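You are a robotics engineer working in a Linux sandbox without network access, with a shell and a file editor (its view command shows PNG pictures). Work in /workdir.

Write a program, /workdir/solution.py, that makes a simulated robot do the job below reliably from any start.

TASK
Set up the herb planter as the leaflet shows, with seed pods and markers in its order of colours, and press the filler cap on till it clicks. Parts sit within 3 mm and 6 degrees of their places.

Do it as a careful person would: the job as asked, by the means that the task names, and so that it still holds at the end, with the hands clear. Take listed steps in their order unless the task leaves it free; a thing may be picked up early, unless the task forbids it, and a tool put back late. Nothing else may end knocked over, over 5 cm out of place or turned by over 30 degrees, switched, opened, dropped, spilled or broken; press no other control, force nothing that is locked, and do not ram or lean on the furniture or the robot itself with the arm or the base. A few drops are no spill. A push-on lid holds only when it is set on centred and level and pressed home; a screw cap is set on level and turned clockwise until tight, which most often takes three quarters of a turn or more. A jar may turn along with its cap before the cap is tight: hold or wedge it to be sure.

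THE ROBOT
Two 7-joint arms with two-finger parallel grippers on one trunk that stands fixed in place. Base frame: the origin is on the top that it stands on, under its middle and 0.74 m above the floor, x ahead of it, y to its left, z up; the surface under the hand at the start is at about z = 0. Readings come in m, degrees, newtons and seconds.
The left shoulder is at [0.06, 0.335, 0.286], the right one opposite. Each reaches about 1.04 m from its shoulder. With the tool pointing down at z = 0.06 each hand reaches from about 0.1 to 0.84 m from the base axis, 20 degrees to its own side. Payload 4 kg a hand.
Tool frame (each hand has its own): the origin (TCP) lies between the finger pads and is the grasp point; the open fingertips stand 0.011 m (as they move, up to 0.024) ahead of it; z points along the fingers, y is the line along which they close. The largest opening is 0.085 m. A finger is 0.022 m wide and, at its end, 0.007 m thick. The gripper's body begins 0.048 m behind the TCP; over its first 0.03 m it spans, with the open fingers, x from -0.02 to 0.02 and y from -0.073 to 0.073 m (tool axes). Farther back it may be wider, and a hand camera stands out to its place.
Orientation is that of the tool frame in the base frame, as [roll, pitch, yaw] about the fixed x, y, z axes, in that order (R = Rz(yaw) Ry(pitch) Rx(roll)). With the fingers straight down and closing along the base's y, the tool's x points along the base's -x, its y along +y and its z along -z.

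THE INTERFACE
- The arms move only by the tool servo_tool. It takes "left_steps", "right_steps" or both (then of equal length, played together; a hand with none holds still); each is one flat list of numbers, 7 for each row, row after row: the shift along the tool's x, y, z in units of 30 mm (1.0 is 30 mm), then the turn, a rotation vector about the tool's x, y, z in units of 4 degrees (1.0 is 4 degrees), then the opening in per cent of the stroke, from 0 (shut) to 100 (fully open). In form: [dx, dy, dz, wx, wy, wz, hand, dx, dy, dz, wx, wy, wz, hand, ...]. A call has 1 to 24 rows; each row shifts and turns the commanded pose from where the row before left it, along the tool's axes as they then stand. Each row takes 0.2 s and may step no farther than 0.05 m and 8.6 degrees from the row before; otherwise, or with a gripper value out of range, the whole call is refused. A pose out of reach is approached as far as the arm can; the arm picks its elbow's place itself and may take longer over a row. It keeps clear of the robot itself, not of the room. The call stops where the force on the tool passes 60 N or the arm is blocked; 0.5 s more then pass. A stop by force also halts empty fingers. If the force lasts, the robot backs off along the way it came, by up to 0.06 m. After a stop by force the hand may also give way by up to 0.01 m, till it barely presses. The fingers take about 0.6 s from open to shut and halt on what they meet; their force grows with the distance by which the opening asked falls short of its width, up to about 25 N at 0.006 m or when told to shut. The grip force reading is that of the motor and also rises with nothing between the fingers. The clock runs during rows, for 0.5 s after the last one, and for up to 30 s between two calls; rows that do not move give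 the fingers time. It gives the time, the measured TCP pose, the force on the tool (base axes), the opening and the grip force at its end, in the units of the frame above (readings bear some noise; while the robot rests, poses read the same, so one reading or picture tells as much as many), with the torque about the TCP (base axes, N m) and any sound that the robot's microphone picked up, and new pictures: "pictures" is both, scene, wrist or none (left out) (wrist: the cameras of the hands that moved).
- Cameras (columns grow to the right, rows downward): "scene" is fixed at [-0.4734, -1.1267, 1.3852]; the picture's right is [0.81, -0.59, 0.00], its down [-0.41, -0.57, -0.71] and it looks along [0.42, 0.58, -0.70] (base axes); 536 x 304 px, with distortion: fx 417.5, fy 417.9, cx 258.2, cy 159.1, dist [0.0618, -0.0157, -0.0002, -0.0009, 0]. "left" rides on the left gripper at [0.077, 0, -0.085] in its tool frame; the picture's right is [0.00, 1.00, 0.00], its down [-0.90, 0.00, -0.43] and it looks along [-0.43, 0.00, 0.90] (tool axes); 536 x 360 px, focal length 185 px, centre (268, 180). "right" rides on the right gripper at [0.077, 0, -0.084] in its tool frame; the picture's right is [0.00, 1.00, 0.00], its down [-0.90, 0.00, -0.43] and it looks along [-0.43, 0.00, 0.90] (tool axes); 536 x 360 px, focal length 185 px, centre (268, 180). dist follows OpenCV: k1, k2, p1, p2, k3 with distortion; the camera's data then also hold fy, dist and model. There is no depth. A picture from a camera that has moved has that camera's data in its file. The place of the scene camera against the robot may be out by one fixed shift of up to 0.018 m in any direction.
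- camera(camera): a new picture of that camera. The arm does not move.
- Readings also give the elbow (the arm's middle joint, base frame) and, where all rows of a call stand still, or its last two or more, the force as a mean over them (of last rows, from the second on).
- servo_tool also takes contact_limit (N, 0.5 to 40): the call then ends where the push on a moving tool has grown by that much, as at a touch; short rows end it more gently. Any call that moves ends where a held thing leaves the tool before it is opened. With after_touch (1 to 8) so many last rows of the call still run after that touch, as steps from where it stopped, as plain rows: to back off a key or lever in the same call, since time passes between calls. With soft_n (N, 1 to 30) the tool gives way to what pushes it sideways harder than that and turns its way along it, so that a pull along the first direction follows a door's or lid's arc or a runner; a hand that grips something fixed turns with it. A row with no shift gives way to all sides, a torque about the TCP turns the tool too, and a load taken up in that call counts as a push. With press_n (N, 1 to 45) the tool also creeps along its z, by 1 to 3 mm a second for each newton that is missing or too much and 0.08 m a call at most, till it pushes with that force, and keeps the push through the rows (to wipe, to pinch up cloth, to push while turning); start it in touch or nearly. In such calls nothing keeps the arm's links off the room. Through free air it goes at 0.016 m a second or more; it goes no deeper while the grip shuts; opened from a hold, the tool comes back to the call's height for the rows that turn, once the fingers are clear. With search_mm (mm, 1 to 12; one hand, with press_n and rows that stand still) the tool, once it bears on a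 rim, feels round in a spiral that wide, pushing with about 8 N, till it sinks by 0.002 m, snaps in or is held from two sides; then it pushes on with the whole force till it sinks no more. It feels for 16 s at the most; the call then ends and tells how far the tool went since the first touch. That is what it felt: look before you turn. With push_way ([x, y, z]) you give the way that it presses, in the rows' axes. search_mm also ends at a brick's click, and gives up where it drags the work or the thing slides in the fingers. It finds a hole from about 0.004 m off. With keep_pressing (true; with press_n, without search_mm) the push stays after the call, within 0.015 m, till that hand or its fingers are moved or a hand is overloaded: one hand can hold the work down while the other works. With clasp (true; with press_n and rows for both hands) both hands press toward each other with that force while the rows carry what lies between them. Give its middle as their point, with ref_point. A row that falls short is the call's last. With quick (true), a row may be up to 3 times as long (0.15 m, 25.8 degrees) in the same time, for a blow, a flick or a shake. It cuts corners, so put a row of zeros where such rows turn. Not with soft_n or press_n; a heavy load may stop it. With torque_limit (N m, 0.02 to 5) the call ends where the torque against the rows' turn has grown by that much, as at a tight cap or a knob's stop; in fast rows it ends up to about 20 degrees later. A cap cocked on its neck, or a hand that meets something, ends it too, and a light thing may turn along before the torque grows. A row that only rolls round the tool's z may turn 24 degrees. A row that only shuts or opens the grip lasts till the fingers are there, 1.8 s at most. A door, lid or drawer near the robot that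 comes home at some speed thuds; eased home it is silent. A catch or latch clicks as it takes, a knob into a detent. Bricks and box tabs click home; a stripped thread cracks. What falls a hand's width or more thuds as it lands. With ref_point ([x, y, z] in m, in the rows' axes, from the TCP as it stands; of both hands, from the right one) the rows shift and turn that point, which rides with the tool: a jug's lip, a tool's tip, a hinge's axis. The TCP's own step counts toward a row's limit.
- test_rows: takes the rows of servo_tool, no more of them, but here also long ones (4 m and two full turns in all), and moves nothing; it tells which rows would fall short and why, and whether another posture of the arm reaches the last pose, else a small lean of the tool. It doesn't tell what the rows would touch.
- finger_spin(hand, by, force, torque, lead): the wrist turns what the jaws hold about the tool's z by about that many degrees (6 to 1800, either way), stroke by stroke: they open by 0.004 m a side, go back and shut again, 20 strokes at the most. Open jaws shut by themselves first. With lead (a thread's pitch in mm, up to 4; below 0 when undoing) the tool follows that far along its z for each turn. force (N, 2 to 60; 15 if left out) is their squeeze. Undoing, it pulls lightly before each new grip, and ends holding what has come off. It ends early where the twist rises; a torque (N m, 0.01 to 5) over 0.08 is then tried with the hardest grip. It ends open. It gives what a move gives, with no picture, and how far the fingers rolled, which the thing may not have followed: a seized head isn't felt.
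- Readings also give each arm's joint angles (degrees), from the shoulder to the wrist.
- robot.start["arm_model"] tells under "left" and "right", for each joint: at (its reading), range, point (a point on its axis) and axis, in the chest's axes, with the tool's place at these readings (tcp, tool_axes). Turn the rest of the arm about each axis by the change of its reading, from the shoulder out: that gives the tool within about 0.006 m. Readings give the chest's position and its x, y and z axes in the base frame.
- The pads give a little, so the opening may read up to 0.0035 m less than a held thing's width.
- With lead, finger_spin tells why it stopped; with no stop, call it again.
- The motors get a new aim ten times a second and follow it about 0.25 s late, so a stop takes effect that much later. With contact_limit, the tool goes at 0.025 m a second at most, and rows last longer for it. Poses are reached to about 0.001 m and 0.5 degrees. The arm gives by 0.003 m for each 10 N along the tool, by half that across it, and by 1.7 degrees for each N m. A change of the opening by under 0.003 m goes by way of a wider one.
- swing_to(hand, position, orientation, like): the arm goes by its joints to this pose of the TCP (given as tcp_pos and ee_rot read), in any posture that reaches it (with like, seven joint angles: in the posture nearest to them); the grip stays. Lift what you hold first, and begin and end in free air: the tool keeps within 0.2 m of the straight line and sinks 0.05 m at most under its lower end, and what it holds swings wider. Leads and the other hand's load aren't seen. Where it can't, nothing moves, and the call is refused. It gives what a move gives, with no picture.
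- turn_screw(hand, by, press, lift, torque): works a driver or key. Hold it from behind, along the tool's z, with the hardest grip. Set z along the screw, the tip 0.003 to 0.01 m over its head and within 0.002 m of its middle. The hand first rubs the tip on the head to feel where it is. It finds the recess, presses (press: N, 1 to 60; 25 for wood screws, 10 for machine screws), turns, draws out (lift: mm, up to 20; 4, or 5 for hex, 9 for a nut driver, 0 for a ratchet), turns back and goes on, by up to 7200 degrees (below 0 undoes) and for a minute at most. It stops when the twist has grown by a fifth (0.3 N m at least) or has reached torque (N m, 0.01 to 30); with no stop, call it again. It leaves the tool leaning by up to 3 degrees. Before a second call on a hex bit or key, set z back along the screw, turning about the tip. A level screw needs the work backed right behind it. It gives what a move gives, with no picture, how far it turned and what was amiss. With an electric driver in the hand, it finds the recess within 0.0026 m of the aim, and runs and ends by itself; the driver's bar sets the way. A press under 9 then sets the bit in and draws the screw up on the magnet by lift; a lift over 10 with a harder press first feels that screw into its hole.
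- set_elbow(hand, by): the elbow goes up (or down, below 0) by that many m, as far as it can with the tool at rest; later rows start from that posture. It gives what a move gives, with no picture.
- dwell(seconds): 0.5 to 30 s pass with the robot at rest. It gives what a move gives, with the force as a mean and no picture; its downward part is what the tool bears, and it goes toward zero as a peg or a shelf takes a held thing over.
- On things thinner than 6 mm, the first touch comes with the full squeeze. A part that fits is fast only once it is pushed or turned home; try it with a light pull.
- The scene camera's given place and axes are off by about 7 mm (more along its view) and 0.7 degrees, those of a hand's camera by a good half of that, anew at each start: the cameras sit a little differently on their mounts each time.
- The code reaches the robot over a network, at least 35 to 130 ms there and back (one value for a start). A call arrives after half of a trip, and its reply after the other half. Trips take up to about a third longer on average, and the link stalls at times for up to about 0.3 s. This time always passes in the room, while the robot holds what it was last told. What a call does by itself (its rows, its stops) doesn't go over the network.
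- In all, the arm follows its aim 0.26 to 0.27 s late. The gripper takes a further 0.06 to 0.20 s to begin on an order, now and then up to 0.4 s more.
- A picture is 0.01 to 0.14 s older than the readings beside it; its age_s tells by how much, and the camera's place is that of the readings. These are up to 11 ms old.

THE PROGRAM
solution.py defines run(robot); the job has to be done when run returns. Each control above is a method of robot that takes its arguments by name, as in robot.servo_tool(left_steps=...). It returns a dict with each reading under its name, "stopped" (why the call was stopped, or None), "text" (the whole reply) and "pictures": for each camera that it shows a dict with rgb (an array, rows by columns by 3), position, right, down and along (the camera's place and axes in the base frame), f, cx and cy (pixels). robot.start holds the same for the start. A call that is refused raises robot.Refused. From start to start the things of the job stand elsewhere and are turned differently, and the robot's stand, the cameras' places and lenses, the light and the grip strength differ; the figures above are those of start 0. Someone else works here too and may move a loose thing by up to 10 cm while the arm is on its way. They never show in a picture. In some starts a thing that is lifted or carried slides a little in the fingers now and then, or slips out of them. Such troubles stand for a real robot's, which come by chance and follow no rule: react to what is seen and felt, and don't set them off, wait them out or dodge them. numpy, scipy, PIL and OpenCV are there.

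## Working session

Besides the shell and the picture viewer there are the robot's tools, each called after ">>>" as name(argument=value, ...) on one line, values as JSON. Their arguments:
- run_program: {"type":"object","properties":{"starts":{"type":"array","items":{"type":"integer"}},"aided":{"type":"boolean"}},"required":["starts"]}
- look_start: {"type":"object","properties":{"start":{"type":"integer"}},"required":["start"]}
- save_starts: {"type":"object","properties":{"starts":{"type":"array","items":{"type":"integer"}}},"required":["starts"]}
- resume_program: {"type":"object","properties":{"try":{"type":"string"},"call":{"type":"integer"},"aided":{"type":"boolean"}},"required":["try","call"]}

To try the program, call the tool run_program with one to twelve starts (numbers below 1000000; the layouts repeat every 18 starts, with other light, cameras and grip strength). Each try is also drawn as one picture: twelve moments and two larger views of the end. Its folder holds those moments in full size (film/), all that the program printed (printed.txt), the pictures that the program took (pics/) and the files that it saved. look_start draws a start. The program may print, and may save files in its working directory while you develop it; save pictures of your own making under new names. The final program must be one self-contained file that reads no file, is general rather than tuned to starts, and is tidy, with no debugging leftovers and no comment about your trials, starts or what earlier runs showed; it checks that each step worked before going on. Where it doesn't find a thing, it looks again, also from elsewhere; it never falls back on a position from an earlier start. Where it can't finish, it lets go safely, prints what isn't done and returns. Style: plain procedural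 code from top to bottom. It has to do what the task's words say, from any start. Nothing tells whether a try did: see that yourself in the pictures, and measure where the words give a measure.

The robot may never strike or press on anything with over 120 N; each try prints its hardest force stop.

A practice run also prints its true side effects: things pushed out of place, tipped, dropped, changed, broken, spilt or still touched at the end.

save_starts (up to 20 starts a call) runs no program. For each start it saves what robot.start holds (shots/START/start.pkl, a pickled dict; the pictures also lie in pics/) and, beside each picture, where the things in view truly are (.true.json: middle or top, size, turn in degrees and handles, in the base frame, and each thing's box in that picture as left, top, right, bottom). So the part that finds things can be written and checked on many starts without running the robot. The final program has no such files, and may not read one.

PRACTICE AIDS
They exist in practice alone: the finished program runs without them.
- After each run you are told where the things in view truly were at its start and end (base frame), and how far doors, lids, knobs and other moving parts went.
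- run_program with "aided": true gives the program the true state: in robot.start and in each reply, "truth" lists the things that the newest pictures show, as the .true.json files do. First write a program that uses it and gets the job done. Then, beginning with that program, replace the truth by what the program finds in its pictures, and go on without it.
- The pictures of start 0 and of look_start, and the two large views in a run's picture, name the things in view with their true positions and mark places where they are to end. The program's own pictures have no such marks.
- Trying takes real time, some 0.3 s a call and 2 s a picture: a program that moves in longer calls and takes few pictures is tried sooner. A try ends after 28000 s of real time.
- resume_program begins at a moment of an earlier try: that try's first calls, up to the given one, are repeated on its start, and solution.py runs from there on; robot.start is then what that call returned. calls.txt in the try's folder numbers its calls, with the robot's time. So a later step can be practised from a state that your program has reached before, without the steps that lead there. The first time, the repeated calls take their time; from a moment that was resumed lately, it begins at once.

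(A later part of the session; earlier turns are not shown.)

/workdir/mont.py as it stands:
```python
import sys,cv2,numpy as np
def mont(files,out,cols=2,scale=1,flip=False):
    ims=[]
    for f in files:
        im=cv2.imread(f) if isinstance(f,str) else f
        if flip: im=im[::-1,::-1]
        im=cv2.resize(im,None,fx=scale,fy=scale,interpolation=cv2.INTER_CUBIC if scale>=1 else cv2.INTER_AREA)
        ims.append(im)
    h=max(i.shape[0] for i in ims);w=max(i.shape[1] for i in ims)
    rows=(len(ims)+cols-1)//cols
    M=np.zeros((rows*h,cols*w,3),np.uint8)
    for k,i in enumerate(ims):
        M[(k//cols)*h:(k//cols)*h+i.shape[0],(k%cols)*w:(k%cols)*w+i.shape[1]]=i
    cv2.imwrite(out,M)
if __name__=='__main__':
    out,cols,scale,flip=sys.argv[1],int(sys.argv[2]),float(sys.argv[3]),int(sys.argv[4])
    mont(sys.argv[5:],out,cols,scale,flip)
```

```bash
cd /workdir && cat src/i_handling.py src/k_job.py; cat ed.py; cat t6.py; cat t18.py; cat an.sh lg.sh
```

```text
# ---------------------------------------------------------------- handling

# Shifts in mm, along and across the pads, at which a part that bears on a rim is tried again.
HOPS = sorted(itertools.product(np.arange(-3, 4) * 1.2, (-1.0, 0, 1.0)), key=lambda hop: np.hypot(hop[0], 2 * hop[1]))


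def holding(w, hand):
    across = w['held'][hand]['across']
    return max(across - 0.005, 0.002) < width(w, hand) < across + 0.004


def rise(w, hand, slow=0.025):
    """Straight up to cruising height, gently for the first stretch; away from the other arm if that is in the way."""
    p, R = pose(w, hand)
    top = lifted(p, R, width(w, hand), load_points(w, hand), 0)
    if top[2] > p[2] + 0.001:
        clear = p + UP * min(slow, top[2] - p[2])
        if not follow(w, hand, line((p, R), clear, R, 0.007) + line((clear, R), top, R, 0.025)) and not w['read']['stopped']:
            go(w, hand, top + 0.03 * unit((p - w['arm'][other(hand)]['shoulder']) * [1, 1, 0]), R, step=0.01)


def let_go(w, hand):
    w['held'].pop(hand, None)
    grip(w, hand, min(width(w, hand) + 0.008, OPEN))
    rise(w, hand)


def open_wide(w, hand, p, R):
    """Has the fingers open out of the camera's way where a pose leaves room for that."""
    roomy = clearance(w, hand, p[None], R[None], OPEN, obstacles(w, hand))[0] > 0.006
    w['gap'][hand] = OPEN if roomy else w['gap'][hand]


def hover(w, hand, p, R, load):
    """Travels to cruising height over a pose; tells whether the hand is there and can go down and up again."""
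    top = lifted(p, R, w['gap'][hand], load)
    if not (park(w, other(hand)) and travel(w, hand, top, R)):
        return False
    return reachable(w, hand, [(p + (top - p) * t, R) for t in (0.75, 0.5, 0.25, 0, 0.25, 0.5, 0.75, 1)])


def pick(w, plan):
    """Picks a part up as planned, looking at it on the way down; tells whether it is in the hand."""
    hand, thing, gap = plan['hand'], plan['thing'], plan['gap']
    log('PICK', name(thing), hand, 'lean', plan['lean'], 'total %.1f' % plan['total'], thing['p'], 'tilt %.0f' % tilt(thing), 'goal', plan['goal'][0], 't', w['read']['t'])  # DEV
    p, R = tool_pose(thing['p'], thing['R'] @ plan['spin'], plan['hold'])
    load = points_in_hand(thing['kind'], plan['hold'])
    w['gap'][hand] = gap
    open_wide(w, hand, lifted(p, R, gap, load), R)
    if not hover(w, hand, p, R, load):
        log('NO HOVER')  # DEV
        w['failed'].append((hand, p, R))
        return False
    for near in (False, True):
        if near:
            w['gap'][hand] = gap
            go(w, hand, np.r_[p[:2], pose(w, hand)[0][2]], R)
            go(w, hand, np.r_[p[:2], highest(thing) + 0.008 - (hand_points(gap)[0] @ R[2]).min()], R, step=0.015)
        doubtful = check_parts(w, look(w, hand), thing)
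        audit(w, [thing])  # DEV
        if doubtful:
            w['failed'] += [(hand, p, R)] * any(each is thing for each in doubtful)
            rise(w, hand)
            look_again(w, doubtful)
            return False
        p, R = tool_pose(thing['p'], thing['R'] @ plan['spin'], plan['hold'])
    settle(w, hand, p, R, 0.0007)
    if go(w, hand, p, R, step=0.005, contact_limit=4):
        settle(w, hand, p, R, 0.0007, 3)
    if pose(w, hand)[0][2] < p[2] + 0.003:
        at, axes = pose(w, hand)
        hold = axes.T @ (thing['p'] - at) * [1, 0, 1], plan['hold'][1] @ plan['spin'].T
        thing.update(across=plan['across'], origin=(thing['p'], thing['R']), hold=hold, first_hold=hold)
        w['held'][hand] = thing
        grip(w, hand, 0)
        if holding(w, hand):
            rise(w, hand, SEATS[thing['kind']][3] / 1000 + 0.01)
            return True
        del w['held'][hand]
        grip(w, hand, gap)
    log('PICK FAILED')  # DEV
    w['failed'].append((hand, p, R))
    rise(w, hand)
    look_again(w, [thing])
    return False


def measure_hold(w, hand, view):
    """Finds how the part sits between the pads, where it can slide and swivel."""
    thing, (p, R) = w['held'][hand], view['tool']

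    def attempt(hold, x=0.0, z=0.0, swivel_by=0.0):
        swung = R @ turn([0, 1, 0], swivel_by)
        trial = dict(thing, p=p + R @ [x, 0, z] + swung @ hold[0], R=swung @ hold[1])
        fit(w, [trial], [view], (4, 3, 2, 1.5), give=(2, 0.2, 2, 0.3, 3, 0.3), but=[thing], axes=R)
        return trial
    best = max(attempt(thing['first_hold']), attempt(thing['hold']), key=lambda trial: trial['match'])
    first = best['match']  # DEV
    if best['match'] < 0.55:
        shifts = itertools.product((-0.005, 0, 0.005), (0, 0.005, 0.01), (-12, 0, 12))
        rival = max((attempt(thing['hold'], *shift) for shift in shifts), key=lambda trial: trial['match'])
        best = rival if rival['match'] > best['match'] + 0.2 else best
    thing.update(p=p + R @ thing['hold'][0], R=R @ thing['hold'][1])
    log('  hold', name(thing), 'match %.2f %d first %.2f' % (best['match'], best['seen'], first), 'shift', np.round(R.T @ (best['p'] - thing['p']) * 1000, 1), np.round(Rotation.from_matrix(R.T @ best['R'] @ thing['R'].T @ R).as_rotvec(degrees=True), 1))  # DEV
    audit(w, [thing, best])  # DEV
    if best['match'] > 0.4:
        thing.update(p=best['p'], R=best['R'], hold=(R.T @ (best['p'] - p), R.T @ best['R']))


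def lower(w, hand, p, R, short):
    """Goes down till the part bears, and hops about where that is on a rim; tells whether it came down to p."""
    across = unit(R[:, 1] * [1, 1, 0])
    for hop in HOPS[:3] if w['held'][hand]['kind'] in ('cup', 'pod') else HOPS:
        aim = p + np.array([np.cross(across, UP), across]).T @ hop / 1000
        settle(w, hand, aim, R)
        go(w, hand, aim - UP * 0.008, R, step=0.003, contact_limit=4)
        at = pose(w, hand)[0]
        log('  lower', np.round(hop, 1), np.round((at - p) * 1000, 1))  # DEV
        if not holding(w, hand) or at[2] < p[2] + short:
            return holding(w, hand)
        go(w, hand, at + UP * 0.003, R)
    return False


def put(w, hand, p, R, depth):
    """Brings the held part over the pose (p, R) and lowers it there, `depth` deep into its seat."""
    thing = w['held'][hand]
    for _ in range(3):
        score, axes = best_setting(w, hand, thing, thing['hold'], thing['across'], p, R)
        log('PUT', name(thing), 'score %.1f' % score, p)  # DEV
        if score == -np.inf or not holding(w, hand):
            return False
        at, to = tool_pose(p, axes, thing['hold'])
        if hover(w, hand, at, to, load_points(w, hand)) and holding(w, hand):
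            measure_hold(w, hand, look(w, hand))
            at, to = tool_pose(p, axes, thing['hold'])
            if rate(w, hand, at[None], to[None], [thing['across']] * 2, obstacles(w, hand), None)[0] == -np.inf:
                continue
            go(w, hand, np.r_[at[:2], pose(w, hand)[0][2]], to, step=0.012)
            go(w, hand, at + UP * (depth + 0.004), to, step=0.012)
            if holding(w, hand) and lower(w, hand, at, to, max(0.0035, depth / 4)):
                thing.update(p=p, R=axes, since=w['read']['t'])
                return True
            rise(w, hand)
        w['failed'].append((hand, at, to))
    return False


def set_aside(w, hand):
    """Puts the held part down where it came from or at a free place, and lets go of it."""
    thing = w['held'][hand]
    stops = stopovers(w, thing, False) + stopovers(w, thing, True)
    for p, R in [thing['origin']] + [(stop['p'], stop['R']) for stop in stops]:
        if not holding(w, hand) or put(w, hand, p, R, 0.045):
            break
    else:
        p, R = pose(w, hand)
        for place, _ in free_places(w, thing):
            if travel(w, hand, np.r_[place[:2], p[2]], R):
                break
        go(w, hand, pose(w, hand)[0] * [1, 1, 0], step=0.005, contact_limit=3)
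    let_go(w, hand)


def press(w, hand, forces):
    """Presses straight down, harder each time, till a click is heard."""
    for force in forces:
        if 'snap' not in w['heard']:
            rest(w, hand, 6, press_n=force, push_way=(-pose(w, hand)[1][2]).tolist())


def press_with_fingertips(w, hand, cap):
    grip(w, hand, 0)
    R = pose(w, hand)[1]
    tip = [0.011 * np.clip(-R[2, 0] / 0.05, -1, 1), 0, fingertip(0)]
    p = to_world(cap, UP * corners('cap')[:, 2].max()) - R @ tip
    go(w, hand, np.r_[p[:2], pose(w, hand)[0][2]], R)
    go(w, hand, p + UP * 0.008, R, step=0.012)
    settle(w, hand, p, R)
    go(w, hand, p - UP * 0.003, R, step=0.003, contact_limit=3)
    press(w, hand, (16, 24, 34))
    rise(w, hand)
# ---------------------------------------------------------------- the job

def sits(w, thing, views):
    """A part fitted to the views, if they show it in its seat."""
    found = refit(w, thing, views, (3, 3, 2, 2, 2, 3))
    if found and np.linalg.norm(middle(found) - middle(thing)) < 0.003 and tilt(found) < (1.2 if thing['kind'] == 'deck' else 5):
        return found
    return None


def follow_deck(w):
    """Fits the deck, which has some play in the tank, to the latest views of it."""
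    deck = known(w, 'deck')
    views = [view for view in w['views'] if view['time'] >= deck['since'] and
             np.linalg.norm(camera(w, view)[0] - deck['p']) < 0.3][-5:]
    before = deck['p']  # DEV
    fit(w, [deck], views, (2, 1.5), give=(1, 1, 0.3, 0.01, 0.01, 0.5))
    level(deck, deck['p'][2])
    log('  deck', np.round((deck['p'] - before) * 1000, 1), np.round((deck['p'] - known(w, 'tank')['p']) * 1000, 1), '%.2f' % deck['match'])  # DEV


def confirm(w, hand, thing, column_x):
    """Looks whether a part that has been let go sits in its seat; if not, finds out where it is."""
    thing['seat'] = column_x
    open_wide(w, hand, *pose(w, hand))
    grip(w, hand, w['gap'][hand])
    views = [look(w, hand)]
    if thing['kind'] == 'deck' or not sits(w, thing, views):
        views = survey(w, points_on(thing), 3, views, most=3)
    audit(w, [thing])  # DEV
    if sits(w, thing, views):
        follow_deck(w)
        return True
    log('NOT SEATED', name(thing))  # DEV
    del thing['seat']
    look_again(w, [thing])
    return False


def carry_out(w, plan):
    """Takes one part to its seat or to a stopover."""
    hand, thing, (column_x, p, R) = plan['hand'], plan['thing'], plan['goal']
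    if not pick(w, plan):
        return
    w['heard'], thing['moves'] = '', thing.get('moves', 0) + 1
    if not put(w, hand, p, R, 0.045 if column_x is None else SEATS[thing['kind']][3] / 1000):
        log('PUT FAILED', holding(w, hand))  # DEV
        if holding(w, hand):
            set_aside(w, hand)
            look_again(w, [thing])
        else:
            let_go(w, hand)
            forget(w, thing)
            search(w, pose(w, hand)[0])
    elif thing['kind'] == 'cap' and column_x is not None:
        press(w, hand, (14, 17, 20))
        let_go(w, hand)
        if 'snap' not in w['heard']:
            press_with_fingertips(w, hand, thing)
        w['clicked'] = confirm(w, hand, thing, column_x) and 'snap' in w['heard']
    else:
        let_go(w, hand)
        if column_x is not None:
            confirm(w, hand, thing, column_x)


def do_step(w, kind):
    """Installs all parts of one kind; tells whether they are all in place."""
    for _ in range(3 * STEPS[kind] + 7):
        loose = [thing for thing in w['things'] if thing['kind'] == kind and 'seat' not in thing]
        if len(seated(w, kind)) == STEPS[kind]:
            break
        plan = plan_step(w, loose)
        if plan:
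            carry_out(w, plan)
        elif loose:
            log('NO PLAN', kind)  # DEV
            look_again(w, loose)
        else:
            search(w)
    return len(seated(w, kind)) == STEPS[kind]


def set_up(w):
    if not first_look(w):
        print('The planter, its leaflet or the walls round them were not found.')
        return
    w['order'] = colour_order(w)
    if not w['order']:
        print('The order of colours could not be read from the leaflet.')
        return
    take_stock(w)
    for kind in STEPS:
        if not do_step(w, kind):
            log('STEP FAILED', kind)  # DEV
            if kind != 'deck': continue  # DEV
            return


def run(robot):
    w = begin(robot)
    try:
        set_up(w)
    except robot.Refused as refusal:
        print('A move was refused:', refusal)
    for hand in HANDS:
        if hand in w['held']:
            set_aside(w, hand)
        park(w, hand)
    undone = [f'{count - len(seated(w, kind))} x {kind}' for kind, count in STEPS.items() if len(seated(w, kind)) < count]
    undone += ['click of the cap'] * (not w.get('clicked'))
    print('Not done: ' + ', '.join(undone) if undone else 'The planter is set up.')
    finish(w)  # DEV
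def sub(f,*pairs):
    s=open('/workdir/src/'+f).read()
    for a,b in zip(pairs[::2],pairs[1::2]):
        assert s.count(a)==1,(f,a,s.count(a));s=s.replace(a,b)
    open('/workdir/src/'+f,'w').write(s)
def swap(f,start,end,new):
    s=open('/workdir/src/'+f).read();a=s.index(start);b=s.index(end,a+1) if end else len(s)
    open('/workdir/src/'+f,'w').write(s[:a]+new+s[b:])
from dv import *
quiet=len(sys.argv)>2
if quiet:S.log=lambda *a:None
for k in map(int,sys.argv[1:]):
    w=loadcal(k);tank=w['things'][0];V=w['views'];t0=time.time()
    L=S.find_leaflet(w,V,tank);B=S.find_bounds(w,V,tank);S.furnish(w,L,B);t1=time.time()
    S.find_parts(w,V,w['table']);T=truth(V);bad=[];err=[]
    for t in T:
        if t['kind']=='deck':continue
        c=[(np.linalg.norm(S.middle(x)-t['c']),i) for i,x in enumerate(w['things']) if S.name(x)==S.name(t)]
        d,i=min(c,default=(1,0));x=w['things'][i];err.append(d)
        if d>0.0025 or abs(S.tilt(x)-t['tilt'])>5:bad.append((S.name(t),t['c'].tolist(),t['tilt'],np.round((S.middle(x)-t['c'])*1000,1).tolist(),round(S.tilt(x))))
    print(k,'t %.0f %.0f'%(t1-t0,time.time()-t1),np.round(np.array(B)-tank['p'][[0,1,1]],3),'med %.1f'%(np.median(err)*1000),'missing',S.missing(w),'low',[(S.name(x),round(float(x['sure']),2)) for x in w['things'][2:] if x['sure']<0.7],bad)
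    pickle.dump({k_:w[k_] for k_ in('mount','things','room','leaflet','table')},open(f'tmp/world{k}.pkl','wb'))
from dv import *
def setup(d,ns,drop):
    w=world(int(d.split('start')[1]));st=pickle.load(open(f'runs/{d}/v{ns[-1]:03d}.pkl','rb'))['state'];w['mount']=st['mount']
    V=[addview(w,f'runs/{d}/v{n:03d}.pkl') for n in ns];w.update({a:b for a,b in st.items() if b is not None});w['held']={}
    w['things']=[t for t in w['things'] if np.linalg.norm(S.middle(t)-drop)>0.03];return w,V
def alltrials(w,V,spot,kind,tone):
    out=[];views=S.views_of(w,V,spot,6);floor=S.floor_at(w,spot)
    for R in S.resting(kind,False)+S.resting(kind,True):
        t=S.new_thing(kind,np.zeros(3),R,tone if tone in S.COLOURS else None);mark=S.middle(t) if kind=='cup' else S.to_world(t,S.SHAPES[kind][0]['centre']);z=floor+0.004-S.lowest(t)
        t['p']=np.r_[S.centred(w,views,tone,spot,z+mark[2])-mark[:2],z];S.fit(w,[t],views[:3],(6,4,2),give=(6,6,3,4,4,15));m1=t['match']
        S.fit(w,[t],views,(3,2,1.5,1.5),give=(5,5,3,6,6,10));out.append((round(t['match'],2),round(m1,2),round(S.tilt(t)),round(float(S.swept([1,0,0],t['R'][:,2]*[1,1,0],S.UP))),round(S.lowest(t)*1000,1)))
    print(len(views),[tuple(map(float,o)) for o in sorted(out)[::-1][:6]])
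if __name__=='__main__':
  for d,ns,spot,kind,tone in [('014_start9',range(1,36),[.194,.277,.014],'cap','blue'),('014_start9',(39,40,41),[.194,.277,.014],'cap','blue'),('014_start9',range(46,52),[.1524,.0987,.01],'cap','blue'),('014_start9',range(58,65),[.41,-.2,.075],'cap','blue'),
   ('014_start0',range(89,95),[.42,.27,.01],'marker','red'),('014_start0',range(110,115),[.277,-.131,.09],'marker','red'),('014_start1',range(99,104),[.406,-.63,.038],'dome','ring')]:
    spot=np.array(spot);w,V=setup(d,list(ns),spot);V=[v for v in V if v['gap']>0.07];print(d,ns,kind);alltrials(w,V,spot,kind,tone)
#!/bin/bash
# anomalies of a run, each with the PICK line before it
python3 - "$1" "${2:-170}" <<'P'
import sys,re
last='';W=int(sys.argv[2]);pic=0;out=[]
for l in open(f'/workdir/runs/{sys.argv[1]}/printed.txt'):
    l=re.sub(r'np\.float\d\d|array','',l.rstrip());l=re.sub(r' +',' ',l).replace('[ ','[')
    if l.startswith(' pic '):pic=int(l.split()[1]);continue
    if l.startswith('PICK') and 'FAILED' not in l:
        last=l;hops=0
        if 'goal None' in l:out.append(last);last=''
        continue
    bad=bool(re.search(r'FAILED|GONE|DOUBT|NO PLAN|NO HOVER|NOT SEATED|no route|Not done|set up|refused|Traceback|Error|^END|not found|fall short',l))
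    if l.startswith(' . ') and re.search(r'left the|blocked|heard|force on|slip',l) and "'snap'" not in l and 'changed by as' not in l:bad=True;l=re.sub(r' err .* F ',' F ',l)
    if l.startswith(' lower'):
        hops+=1;bad=hops in(4,21)
    m=re.match(r' hold .*match (\S+) (\d+).*shift \[(.*?)\] \[(.*?)\]',l)
    if m:bad=max(map(lambda x:abs(float(x)),m[3].split()))>3 or max(map(lambda x:abs(float(x)),m[4].split()))>3 or float(m[1])<0.4
    if bad:
        if last:out.append(last);last=''
        out.append(f'  [{pic}]'+l)
import itertools
print('\n'.join(o[:W] for o,_ in itertools.groupby(out)))
P
#!/bin/bash
# compact log of a run
grep -v '^   pic\|spot\|^ 0\.\|^elbow' runs/$1/printed.txt | awk '!/^   \./ || /stopped|heard|left the|blocked/' | grep -v 'changed by as much' | sed 's/np.float64//g; s/array//g; s/  */ /g; s/\[ /[/g' | cut -c1-${2:-200}
```

```bash
cd /workdir && cat t21.py; cat dv.py; cat t7.py; cat t16.py; grep -n "PICK FAILED" -B14 runs/014_start17/printed.txt | cut -c1-220 | head -60
```

```text
from dv import *
w=rundir('014_start12',100);w['flat']=S.flat_places(w,w['views'][:30])
pods=[t for t in w['things'] if t['kind']=='pod' and 'seat' not in t]
for t in w['things']:
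    if np.linalg.norm(t['p']-pods[0]['p'])<0.15:print(S.name(t),t['p'],t['R'][:,2],S.tilt(t))
print(w['sheet'],w['table'],w['failed'])
t=pods[0]
for h in S.HANDS:
  for lean in S.LEANS:
    for s in (1,-1):
        g=list(S.grasps(w,t,h,s*lean,True))
        if g:print(h,s*lean,[round(float(x['score']),2) for x in g],[round(float(S.best_setting(w,h,t,g[0]['hold'],g[0]['across'],*goal[1:])[0]),2) for goal in S.open_seats(w,t)])
t0=time.time();p=S.plan_step(w,pods);print(p and (p['hand'],p['lean'],p['total'],p['goal']),time.time()-t0)
vs=S.views_of(w,w['views'],S.middle(t),4,[t]);mont([draw(w,v,[t],1) for v in vs],'tmp/a.png',2)
# offline helpers: build the module from src and load recorded views
import glob,pickle,sys,types,importlib,numpy as np,cv2,time
from mont import mont
np.set_printoptions(precision=4,suppress=True,linewidth=200)
def build():
    files=sorted(glob.glob('/workdir/src/[a-k]_*.py'));files.insert(1,'/workdir/src/dev.py')
    src=''.join(open(f).read()+'\n' for f in files);open('/workdir/tmp/S.py','w').write(src);sys.path.insert(0,'/workdir/tmp')
    import S;return S
S=build()
RUNS={int(d.split('start')[1]):d for d in sorted(glob.glob('/workdir/runs/01[01]_start*'))}
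def world(k):
    return S.begin(types.SimpleNamespace(start=pickle.load(open(f'/workdir/shots/{k%18}/start.pkl','rb'))))
def addview(w,f):
    d=pickle.load(open(f,'rb'))
    if 'hand' in d: h=d['hand'];pic=dict(d['pic'],rgb=d['rgb']);tr=d['r'].get('truth')
    else: h='left' if '/L_' in f else 'right';pic=d['pic'];tr=d.get('truth')
    w['read']=d['r'];v=S.make_view(w,h,dict(d['r'],pictures={h:pic}));v['raw']=pic['rgb'];v['truth']=tr;v['file']=f;w['views'].append(v);return v
def load(k,d=None):
    w=world(k)
    for f in sorted(glob.glob((d or RUNS[k])+'/v*.pkl')):addview(w,f)
    return w
KIND={'planter deck':'deck','pod cup':'cup','sprouting dome':'dome','filler cap':'cap','float gauge':'gauge'}
COL=dict(basil='green',chive='purple',dill='yellow',thyme='red')
def truth(views):
    T={}
    for v in views:
        for t in v['truth'] or []:T[t['name'],tuple(t['centre'])]=t
    out=[]
    for (n,c),t in T.items():
        kind=KIND.get(n) or ('pod' if 'seed' in n else 'marker' if 'marker' in n else None)
        if kind is None:continue
        th=S.new_thing(kind,np.array(c)-[0,0,t['size'][2]/2],S.turn(S.UP,t['yaw']),COL.get(n.split()[0]));th['c']=np.array(c);th['tilt']=t['tilt'];out.append(th)
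    return out
def draw(w,v,things,scale=2,crop=None,edges=True):
    cam=S.camera(w,v);im=cv2.resize(v['raw'][...,::-1],None,fx=scale,fy=scale,interpolation=cv2.INTER_CUBIC)
    cs,_=cv2.findContours(np.uint8(v['free']),cv2.RETR_LIST,cv2.CHAIN_APPROX_NONE);cv2.polylines(im,[np.int32(c*scale+scale//2) for c in cs],True,(0,255,255),1)
    for t in things:
        if ((S.middle(t)-cam[0])@cam[1])[2]<0.03:continue
        P,N,C=S.outline(t,v,cam);P=S.to_world(t,P);uv=S.project(v,cam,P);ok=S.in_sight(w,v,P,[t])
        if not ok.any():continue
        off,st=S.find_edges(v,uv,N,C,1.5);hit=np.minimum(st/0.5,1)*np.exp(-0.5*(off/0.8)**2)
        for q,o,hh in zip(uv,ok,hit):
            if o:cv2.circle(im,tuple(np.int32(((q+0.5)*scale-0.5)*16)),8*max(1,scale//3),(255,255,0) if hh>0.5 else (255,0,255),-1,cv2.LINE_AA,4)
    if crop is not None:
        c=np.int32((S.project(v,cam,crop[0])+0.5)*scale);r=crop[1];im=cv2.copyMakeBorder(im,r,r,r,r,0);c=np.clip(c,0,[536*scale-1,360*scale-1]);im=im[c[1]:c[1]+2*r,c[0]:c[0]+2*r]
    return im[::-1,::-1].copy()
def loadcal(k):
    w=world(k);w['mount'],w['things']=pickle.load(open(f'/workdir/tmp/cal{k}.pkl','rb'))
    for f in sorted(glob.glob(RUNS[k]+'/v*.pkl')):addview(w,f)
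    return w
def loadworld(k):
    w=world(k);w.update(pickle.load(open(f'/workdir/tmp/world{k}.pkl','rb')))
    for f in sorted(glob.glob(RUNS[k]+'/v*.pkl')):addview(w,f)
    return w
def strip(w,t,V,n=5,scale=6,r=130):
    vs=S.views_of(w,V,S.middle(t),n,[t]);return [draw(w,v,[t],scale,(S.middle(t),r)) for v in vs]+[np.zeros((2*r,2*r,3),np.uint8)]*(n-len(vs))
def rundir(d,upto=999,start=None):
    import re
    k=int(re.search(r'start(\d+)',d).group(1));w=world(k);fs=sorted(glob.glob(f'/workdir/runs/{d}/v*.pkl'))[:upto]
    st=pickle.load(open(fs[-1],'rb'))['state'];w['mount']=st['mount']
    for f in fs:
        v=addview(w,f);v['held']=bool(pickle.load(open(f,'rb'))['state']['held'])
    w['all']=list(w['views']);w['views']=[v for v in w['views'] if not v['held']];w.update({a:b for a,b in st.items() if b is not None});return w
from dv import *
S.log=lambda *a:None
for k in map(int,sys.argv[1:]):
    w=loadworld(k);w['flat']=S.flat_places(w,w['views']);S.choose_parking(w);S.level(w['things'][0],0);out=[];t0=time.time();w['order']=list(S.COLOURS)
    for kind in S.STEPS:
        for it in range(14):
            things=[t for t in w['things'] if t['kind']==kind and 'seat' not in t]
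            if not things:break
            t1=time.time();pl=S.plan_step(w,things)
            if pl is None:t=things[0];goal=S.open_seats(w,t)[0];out.append('%s:NONE(%s)'%(S.name(t),np.round(t['p'],2)))
            else:t=pl['thing'];goal=pl['goal'];out.append('%s:%s%d/%.1f'%(kind[:3],pl['hand'][0],pl['lean'],pl['total'])+('' if goal[0] is not None else '>%s,%d(%ds)'%(np.round(goal[1],2),S.angle(goal[2][:,2],S.UP),time.time()-t1)))
            t['p'],t['R']=goal[1:];t['moves']=t.get('moves',0)+1
            if goal[0] is not None:t['seat']=goal[0]
    print(k,round(time.time()-t0),' '.join(out),flush=True)
from dv import *
import sys
def crop(d,n,at,r=45,scale=6):
    x=pickle.load(open(f'runs/{d}/v{n:03d}.pkl','rb'));w=world(int(d.split('start')[1]));w['mount']=x['state']['mount'];v=addview(w,f'runs/{d}/v{n:03d}.pkl')
    c=np.int32(S.project(v,S.camera(w,v),np.array(at)));im=cv2.copyMakeBorder(v['raw'][...,::-1],r,r,r,r,0);c=np.clip(c,0,[535,359])
    im=cv2.resize(im[c[1]:c[1]+2*r,c[0]:c[0]+2*r][::-1,::-1],None,fx=scale/2,fy=scale/2,interpolation=cv2.INTER_CUBIC);cv2.putText(im,str(n),(3,14),0,0.5,(0,0,255),1);return im
def sheet(ims,cols,path):
    ims+=[np.zeros_like(ims[0])]*(-len(ims)%cols);cv2.imwrite(path,np.vstack([np.hstack(ims[i:i+cols]) for i in range(0,len(ims),cols)]))
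if __name__=='__main__':
    d='014_start0'
    sheet([crop(d,n,[.42,.285,.01]) for n in(92,93,103,104)]+[crop(d,n,[.5124,.33,.0]) for n in(106,107)]+[crop(d,n,[.277,-.131,.09]) for n in(109,110,111,115,116,118)],4,'tmp/a.png')
767-   . r 899.8 n 1 p [0.178 0.098 0.032] err [ 1.2 -0.4  0. ] 0.0 sw -18 roll 307 q7 103.4 F [0.0, 0.5, 1.5] w 0.0424   
768-   . r 902.1 n 8 p [0.177 0.097 0.155] err [-1.1 -0.3  1.3] 0.1 sw -17 roll 297 q7 101.4 F [0.9, 0.2, -1.0] w 0.0424   
769-PICK purple pod right lean 50 total 1.9 [0.1028 0.1116 0.0121] tilt 83 goal -42 t 902.1
770-   . r 904.5 n 3 p [0.183 0.098 0.16 ] err [ 1.1  0.5 -0.2] 0.2 sw -22 roll 312 q7 114.4 F [0.5, 0.7, -0.6] w 0.0854   
771-   test every row is in reach
772-   . r 905.5 n 1 p [0.183 0.098 0.16 ] err [0. 0. 0.] 0.1 sw -22 roll 312 q7 114.3 F [0.2, 0.7, 0.4] w 0.0854   
773-   pic 90
774-  AUDIT purple pod [-0.4 -0.3  0.3] tilt 83/83 
775-   . r 907.0 n 1 p [0.18  0.102 0.159] err [-0.3  0.2 -1. ] 0.3 sw -24 roll 313 q7 114.7 F [-0.5, -0.3, 0.3] w 0.061   
776-   . r 909.0 n 7 p [0.18  0.101 0.068] err [-0.5 -0.1 -0.4] 0.2 sw -25 roll 320 q7 117.3 F [-1.2, 0.5, -0.6] w 0.061   
777-   . r 909.9 n 1 p [0.18  0.101 0.068] err [0.1 0.  0.5] 0.0 sw -25 roll 320 q7 117.3 F [-0.2, -0.7, -0.4] w 0.061   
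778-   pic 91
779-  AUDIT purple pod [-0.9 -0.2 -3.7] tilt 83/83 
780-   . r 912.7 n 9 p [0.179 0.102 0.031] err [-0.5  0.5  3.4] 0.5 sw -25 roll 323 q7 118.7 F [0.0, 1.0, 0.6] w 0.061 {'contact_limit': 4} stopped in row 9 (right hand): the force on the tool changed by as much as was a
781:PICK FAILED
```

```bash
cd /workdir && grep -n "PICK FAILED" -B42 -A25 runs/014_start17/printed.txt | cut -c1-200 | sed 's/ sw .* F / F /' | head -90
```

```text
739-   . r 865.3 n 6 p [ 0.134 -0.594  0.075] err [0.1 0.3 0.2] 0.1 F [1.3, 0.3, 0.3] w 0.0613   
740-   . r 866.1 n 1 p [ 0.133 -0.594  0.076] err [-0.3 -0.3  0.4] 0.2 F [-0.6, -0.2, 0.0] w 0.0613   
741-   pic 88
742-   refit dome 1 match 0.52 289 [ 2.3 -1.3 -1.3] tilt 0
743-  AUDIT purple pod [ 0.7 -0.2  0.3] tilt 83/83 
744-   . r 868.7 n 9 p [ 0.133 -0.593  0.032] err [-0.3  0.9 -0.7] 0.3 F [-0.2, 0.3, -0.6] w 0.0613 {'contact_limit': 4}  
745-   . r 869.6 n 1 p [ 0.133 -0.594  0.034] err [-0.3  0.3  0.7] 0.2 F [0.5, 0.2, 0.5] w 0.0613   
746-   . r 870.5 n 1 p [ 0.134 -0.594  0.033] err [ 0.6 -0.1 -0.5] 0.5 F [-0.1, -0.5, -0.4] w 0.0613   
747-   . r 871.3 n 1 p [ 0.134 -0.594  0.034] err [ 0.6 -0.2  0.7] 0.3 F [-0.3, 0.6, -0.3] w 0.0613   
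748-   . r 872.2 n 1 p [ 0.134 -0.594  0.033] err [-0.1  0.6 -0.3] 0.2 F [0.3, -0.2, -0.2] w 0.0613   
749-   . r 874.0 n 1 p [ 0.134 -0.594  0.033] err [ 0.1 -0.2  0.2] 0.0 F [1.1, -0.4, -1.1] w 0.0345   
750-   . r 877.4 n 13 p [ 0.133 -0.595  0.162] err [-0.9 -1.3 -0.3] 0.0 F [0.0, 0.3, -0.3] w 0.0345   
751-PUT purple pod score 1.6 [0.1028 0.1116 0.0121]
752-   . r 881.4 n 16 p [ 0.39  -0.12   0.211] err [-0.3 -0.9 -0.8] 0.4 F [0.0, -0.8, -0.3] w 0.0345   
753-   . r 883.0 n 4 p [0.303 0.012 0.19 ] err [-0.1  0.6  0.6] 0.3 F [0.5, -1.2, 0.7] w 0.0345   
754-elbow right -31 -12
755-   . r 887.2 n 4 p [0.177 0.099 0.164] err [1.  0.2 1.7] 0.2 F [0.5, 0.5, 0.7] w 0.0345   
756-   test every row is in reach
757-   . r 888.2 n 1 p [0.177 0.099 0.164] err [ 0.1 -0.1 -0.1] 0.5 F [-0.3, -0.9, 0.1] w 0.0345   
758-   pic 89
759-  hold purple pod match 0.87 120 first 0.87 shift [-0.9  0.   2.2] [-0.  -3.2  0. ]
760-  AUDIT purple pod [0.1 0.6 0.4] tilt 83/83; purple pod [ 0.2  0.6 -0.1] tilt 80/83 
761-   . r 890.0 n 1 p [0.176 0.099 0.163] err [-0.6  0.4 -0.2] 0.5 F [-0.7, -0.4, -0.8] w 0.0345   
762-   . r 892.0 n 7 p [0.176 0.098 0.081] err [-1.  -0.2  0.9] 0.3 F [-0.2, 0.2, -0.2] w 0.0345   
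763-   . r 892.9 n 1 p [0.177 0.1   0.081] err [ 0.6  0.9 -0.1] 0.4 F [0.2, -0.2, -1.1] w 0.0345   
764-   . r 893.8 n 1 p [0.176 0.098 0.081] err [-0.2 -0.3 -0.7] 0.2 F [0.3, 0.2, -0.3] w 0.0345   
765-   . r 898.3 n 20 p [0.177 0.098 0.032] err [ 0.3 -0.6  8. ] 0.3 F [-0.4, -0.6, 0.0] w 0.0345 {'contact_limit': 4} stopped in row 20 (right hand): the force on the tool ch
766-  lower [0. 0.] [ 0.3 -0.6  0. ]
767-   . r 899.8 n 1 p [0.178 0.098 0.032] err [ 1.2 -0.4  0. ] 0.0 F [0.0, 0.5, 1.5] w 0.0424   
768-   . r 902.1 n 8 p [0.177 0.097 0.155] err [-1.1 -0.3  1.3] 0.1 F [0.9, 0.2, -1.0] w 0.0424   
769-PICK purple pod right lean 50 total 1.9 [0.1028 0.1116 0.0121] tilt 83 goal -42 t 902.1
770-   . r 904.5 n 3 p [0.183 0.098 0.16 ] err [ 1.1  0.5 -0.2] 0.2 F [0.5, 0.7, -0.6] w 0.0854   
771-   test every row is in reach
772-   . r 905.5 n 1 p [0.183 0.098 0.16 ] err [0. 0. 0.] 0.1 F [0.2, 0.7, 0.4] w 0.0854   
773-   pic 90
774-  AUDIT purple pod [-0.4 -0.3  0.3] tilt 83/83 
775-   . r 907.0 n 1 p [0.18  0.102 0.159] err [-0.3  0.2 -1. ] 0.3 F [-0.5, -0.3, 0.3] w 0.061   
776-   . r 909.0 n 7 p [0.18  0.101 0.068] err [-0.5 -0.1 -0.4] 0.2 F [-1.2, 0.5, -0.6] w 0.061   
777-   . r 909.9 n 1 p [0.18  0.101 0.068] err [0.1 0.  0.5] 0.0 F [-0.2, -0.7, -0.4] w 0.061   
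778-   pic 91
779-  AUDIT purple pod [-0.9 -0.2 -3.7] tilt 83/83 
780-   . r 912.7 n 9 p [0.179 0.102 0.031] err [-0.5  0.5  3.4] 0.5 F [0.0, 1.0, 0.6] w 0.061 {'contact_limit': 4} stopped in row 9 (right hand): the force on the tool changed
781:PICK FAILED
782-   . r 915.0 n 8 p [0.182 0.1   0.151] err [ 2.2 -2.4  0.5] 0.6 F [0.6, -1.3, -1.2] w 0.061   
783-   . r 919.1 n 16 p [ 0.433 -0.246  0.244] err [-0.3  0.2 -0. ] 0.4 F [-0.4, -0.8, 0.3] w 0.061   
784-   . r 920.5 n 4 p [ 0.427 -0.344  0.265] err [-1.7  2.5 -1.4] 0.5 F [0.6, -0.5, -0.9] w 0.061   
785-   . r 924.2 n 14 p [ 0.251 -0.601  0.342] err [ 1.4 -0.8  2.3] 0.4 F [0.4, -0.1, 0.3] w 0.061   
786-   . l 927.1 n 7 p [0.307 0.248 0.255] err [-1.6  1.4 -1.7] 0.3 F [-0.3, 0.0, -0.3] w 0.085   
787-elbow left -4 -17
788-   . l 931.4 n 6 p [0.137 0.124 0.18 ] err [2.2 0.2 0.2] 0.2 F [0.0, -0.4, -0.3] w 0.085   
789-   . l 933.1 n 1 p [0.137 0.123 0.181] err [ 0.  -0.7  0.4] 0.1 F [0.2, 0.1, 0.2] w 0.085   
790-   pic 92
791-   . l 935.2 n 7 p [0.127 0.131 0.182] err [-2.8 -1.2  2. ] 0.4 F [0.0, 0.0, -1.1] w 0.085   
792-   . l 937.3 n 7 p [0.133 0.129 0.179] err [-0.3  0.3 -0.7] 0.3 F [-0.8, 0.1, -0.8] w 0.085   
793-   . l 938.3 n 2 p [0.136 0.123 0.18 ] err [ 1.  -0.4  0.3] 0.3 F [0.2, -0.2, -0.6] w 0.085   
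794-   . l 939.2 n 1 p [0.136 0.123 0.18 ] err [-0.1  0.1  0.2] 0.2 F [0.1, -0.4, -0.3] w 0.085   
795-   pic 93
796-survey 4 views 2 need 0.0391
797-   refit purple pod 2 match 0.87 175 [ 0.9 -0.8  4.3] tilt 82
798-PICK purple pod left lean -70 total 2.8 [0.1014 0.1134 0.0122] tilt 83 goal None t 939.2
799-   . l 962.8 n 7 p [0.161 0.108 0.167] err [-0.2  0.6 -0.3] 0.2 F [0.3, 0.6, -0.5] w 0.085   
800-   . l 964.1 n 3 p [0.176 0.101 0.162] err [ 0.6 -0.3  0.1] 0.1 F [0.2, 0.3, 0.1] w 0.085   
801-   test every row is in reach
802-   . l 965.1 n 1 p [0.176 0.101 0.162] err [-0.1 -0.1  0. ] 0.1 F [-0.1, 0.0, 0.4] w 0.085   
803-   pic 94
804-  AUDIT purple pod [-0.1 -0.8  0.3] tilt 83/83 
805-   . l 966.6 n 1 p [0.175 0.102 0.162] err [-0.3  0.1 -0.1] 0.2 F [-0.4, -0.2, 0.5] w 0.0612   
806-   . l 968.7 n 7 p [0.176 0.101 0.066] err [ 0.3 -0.7 -1.4] 0.3 F [0.9, 0.4, 0.1] w 0.0612   
```

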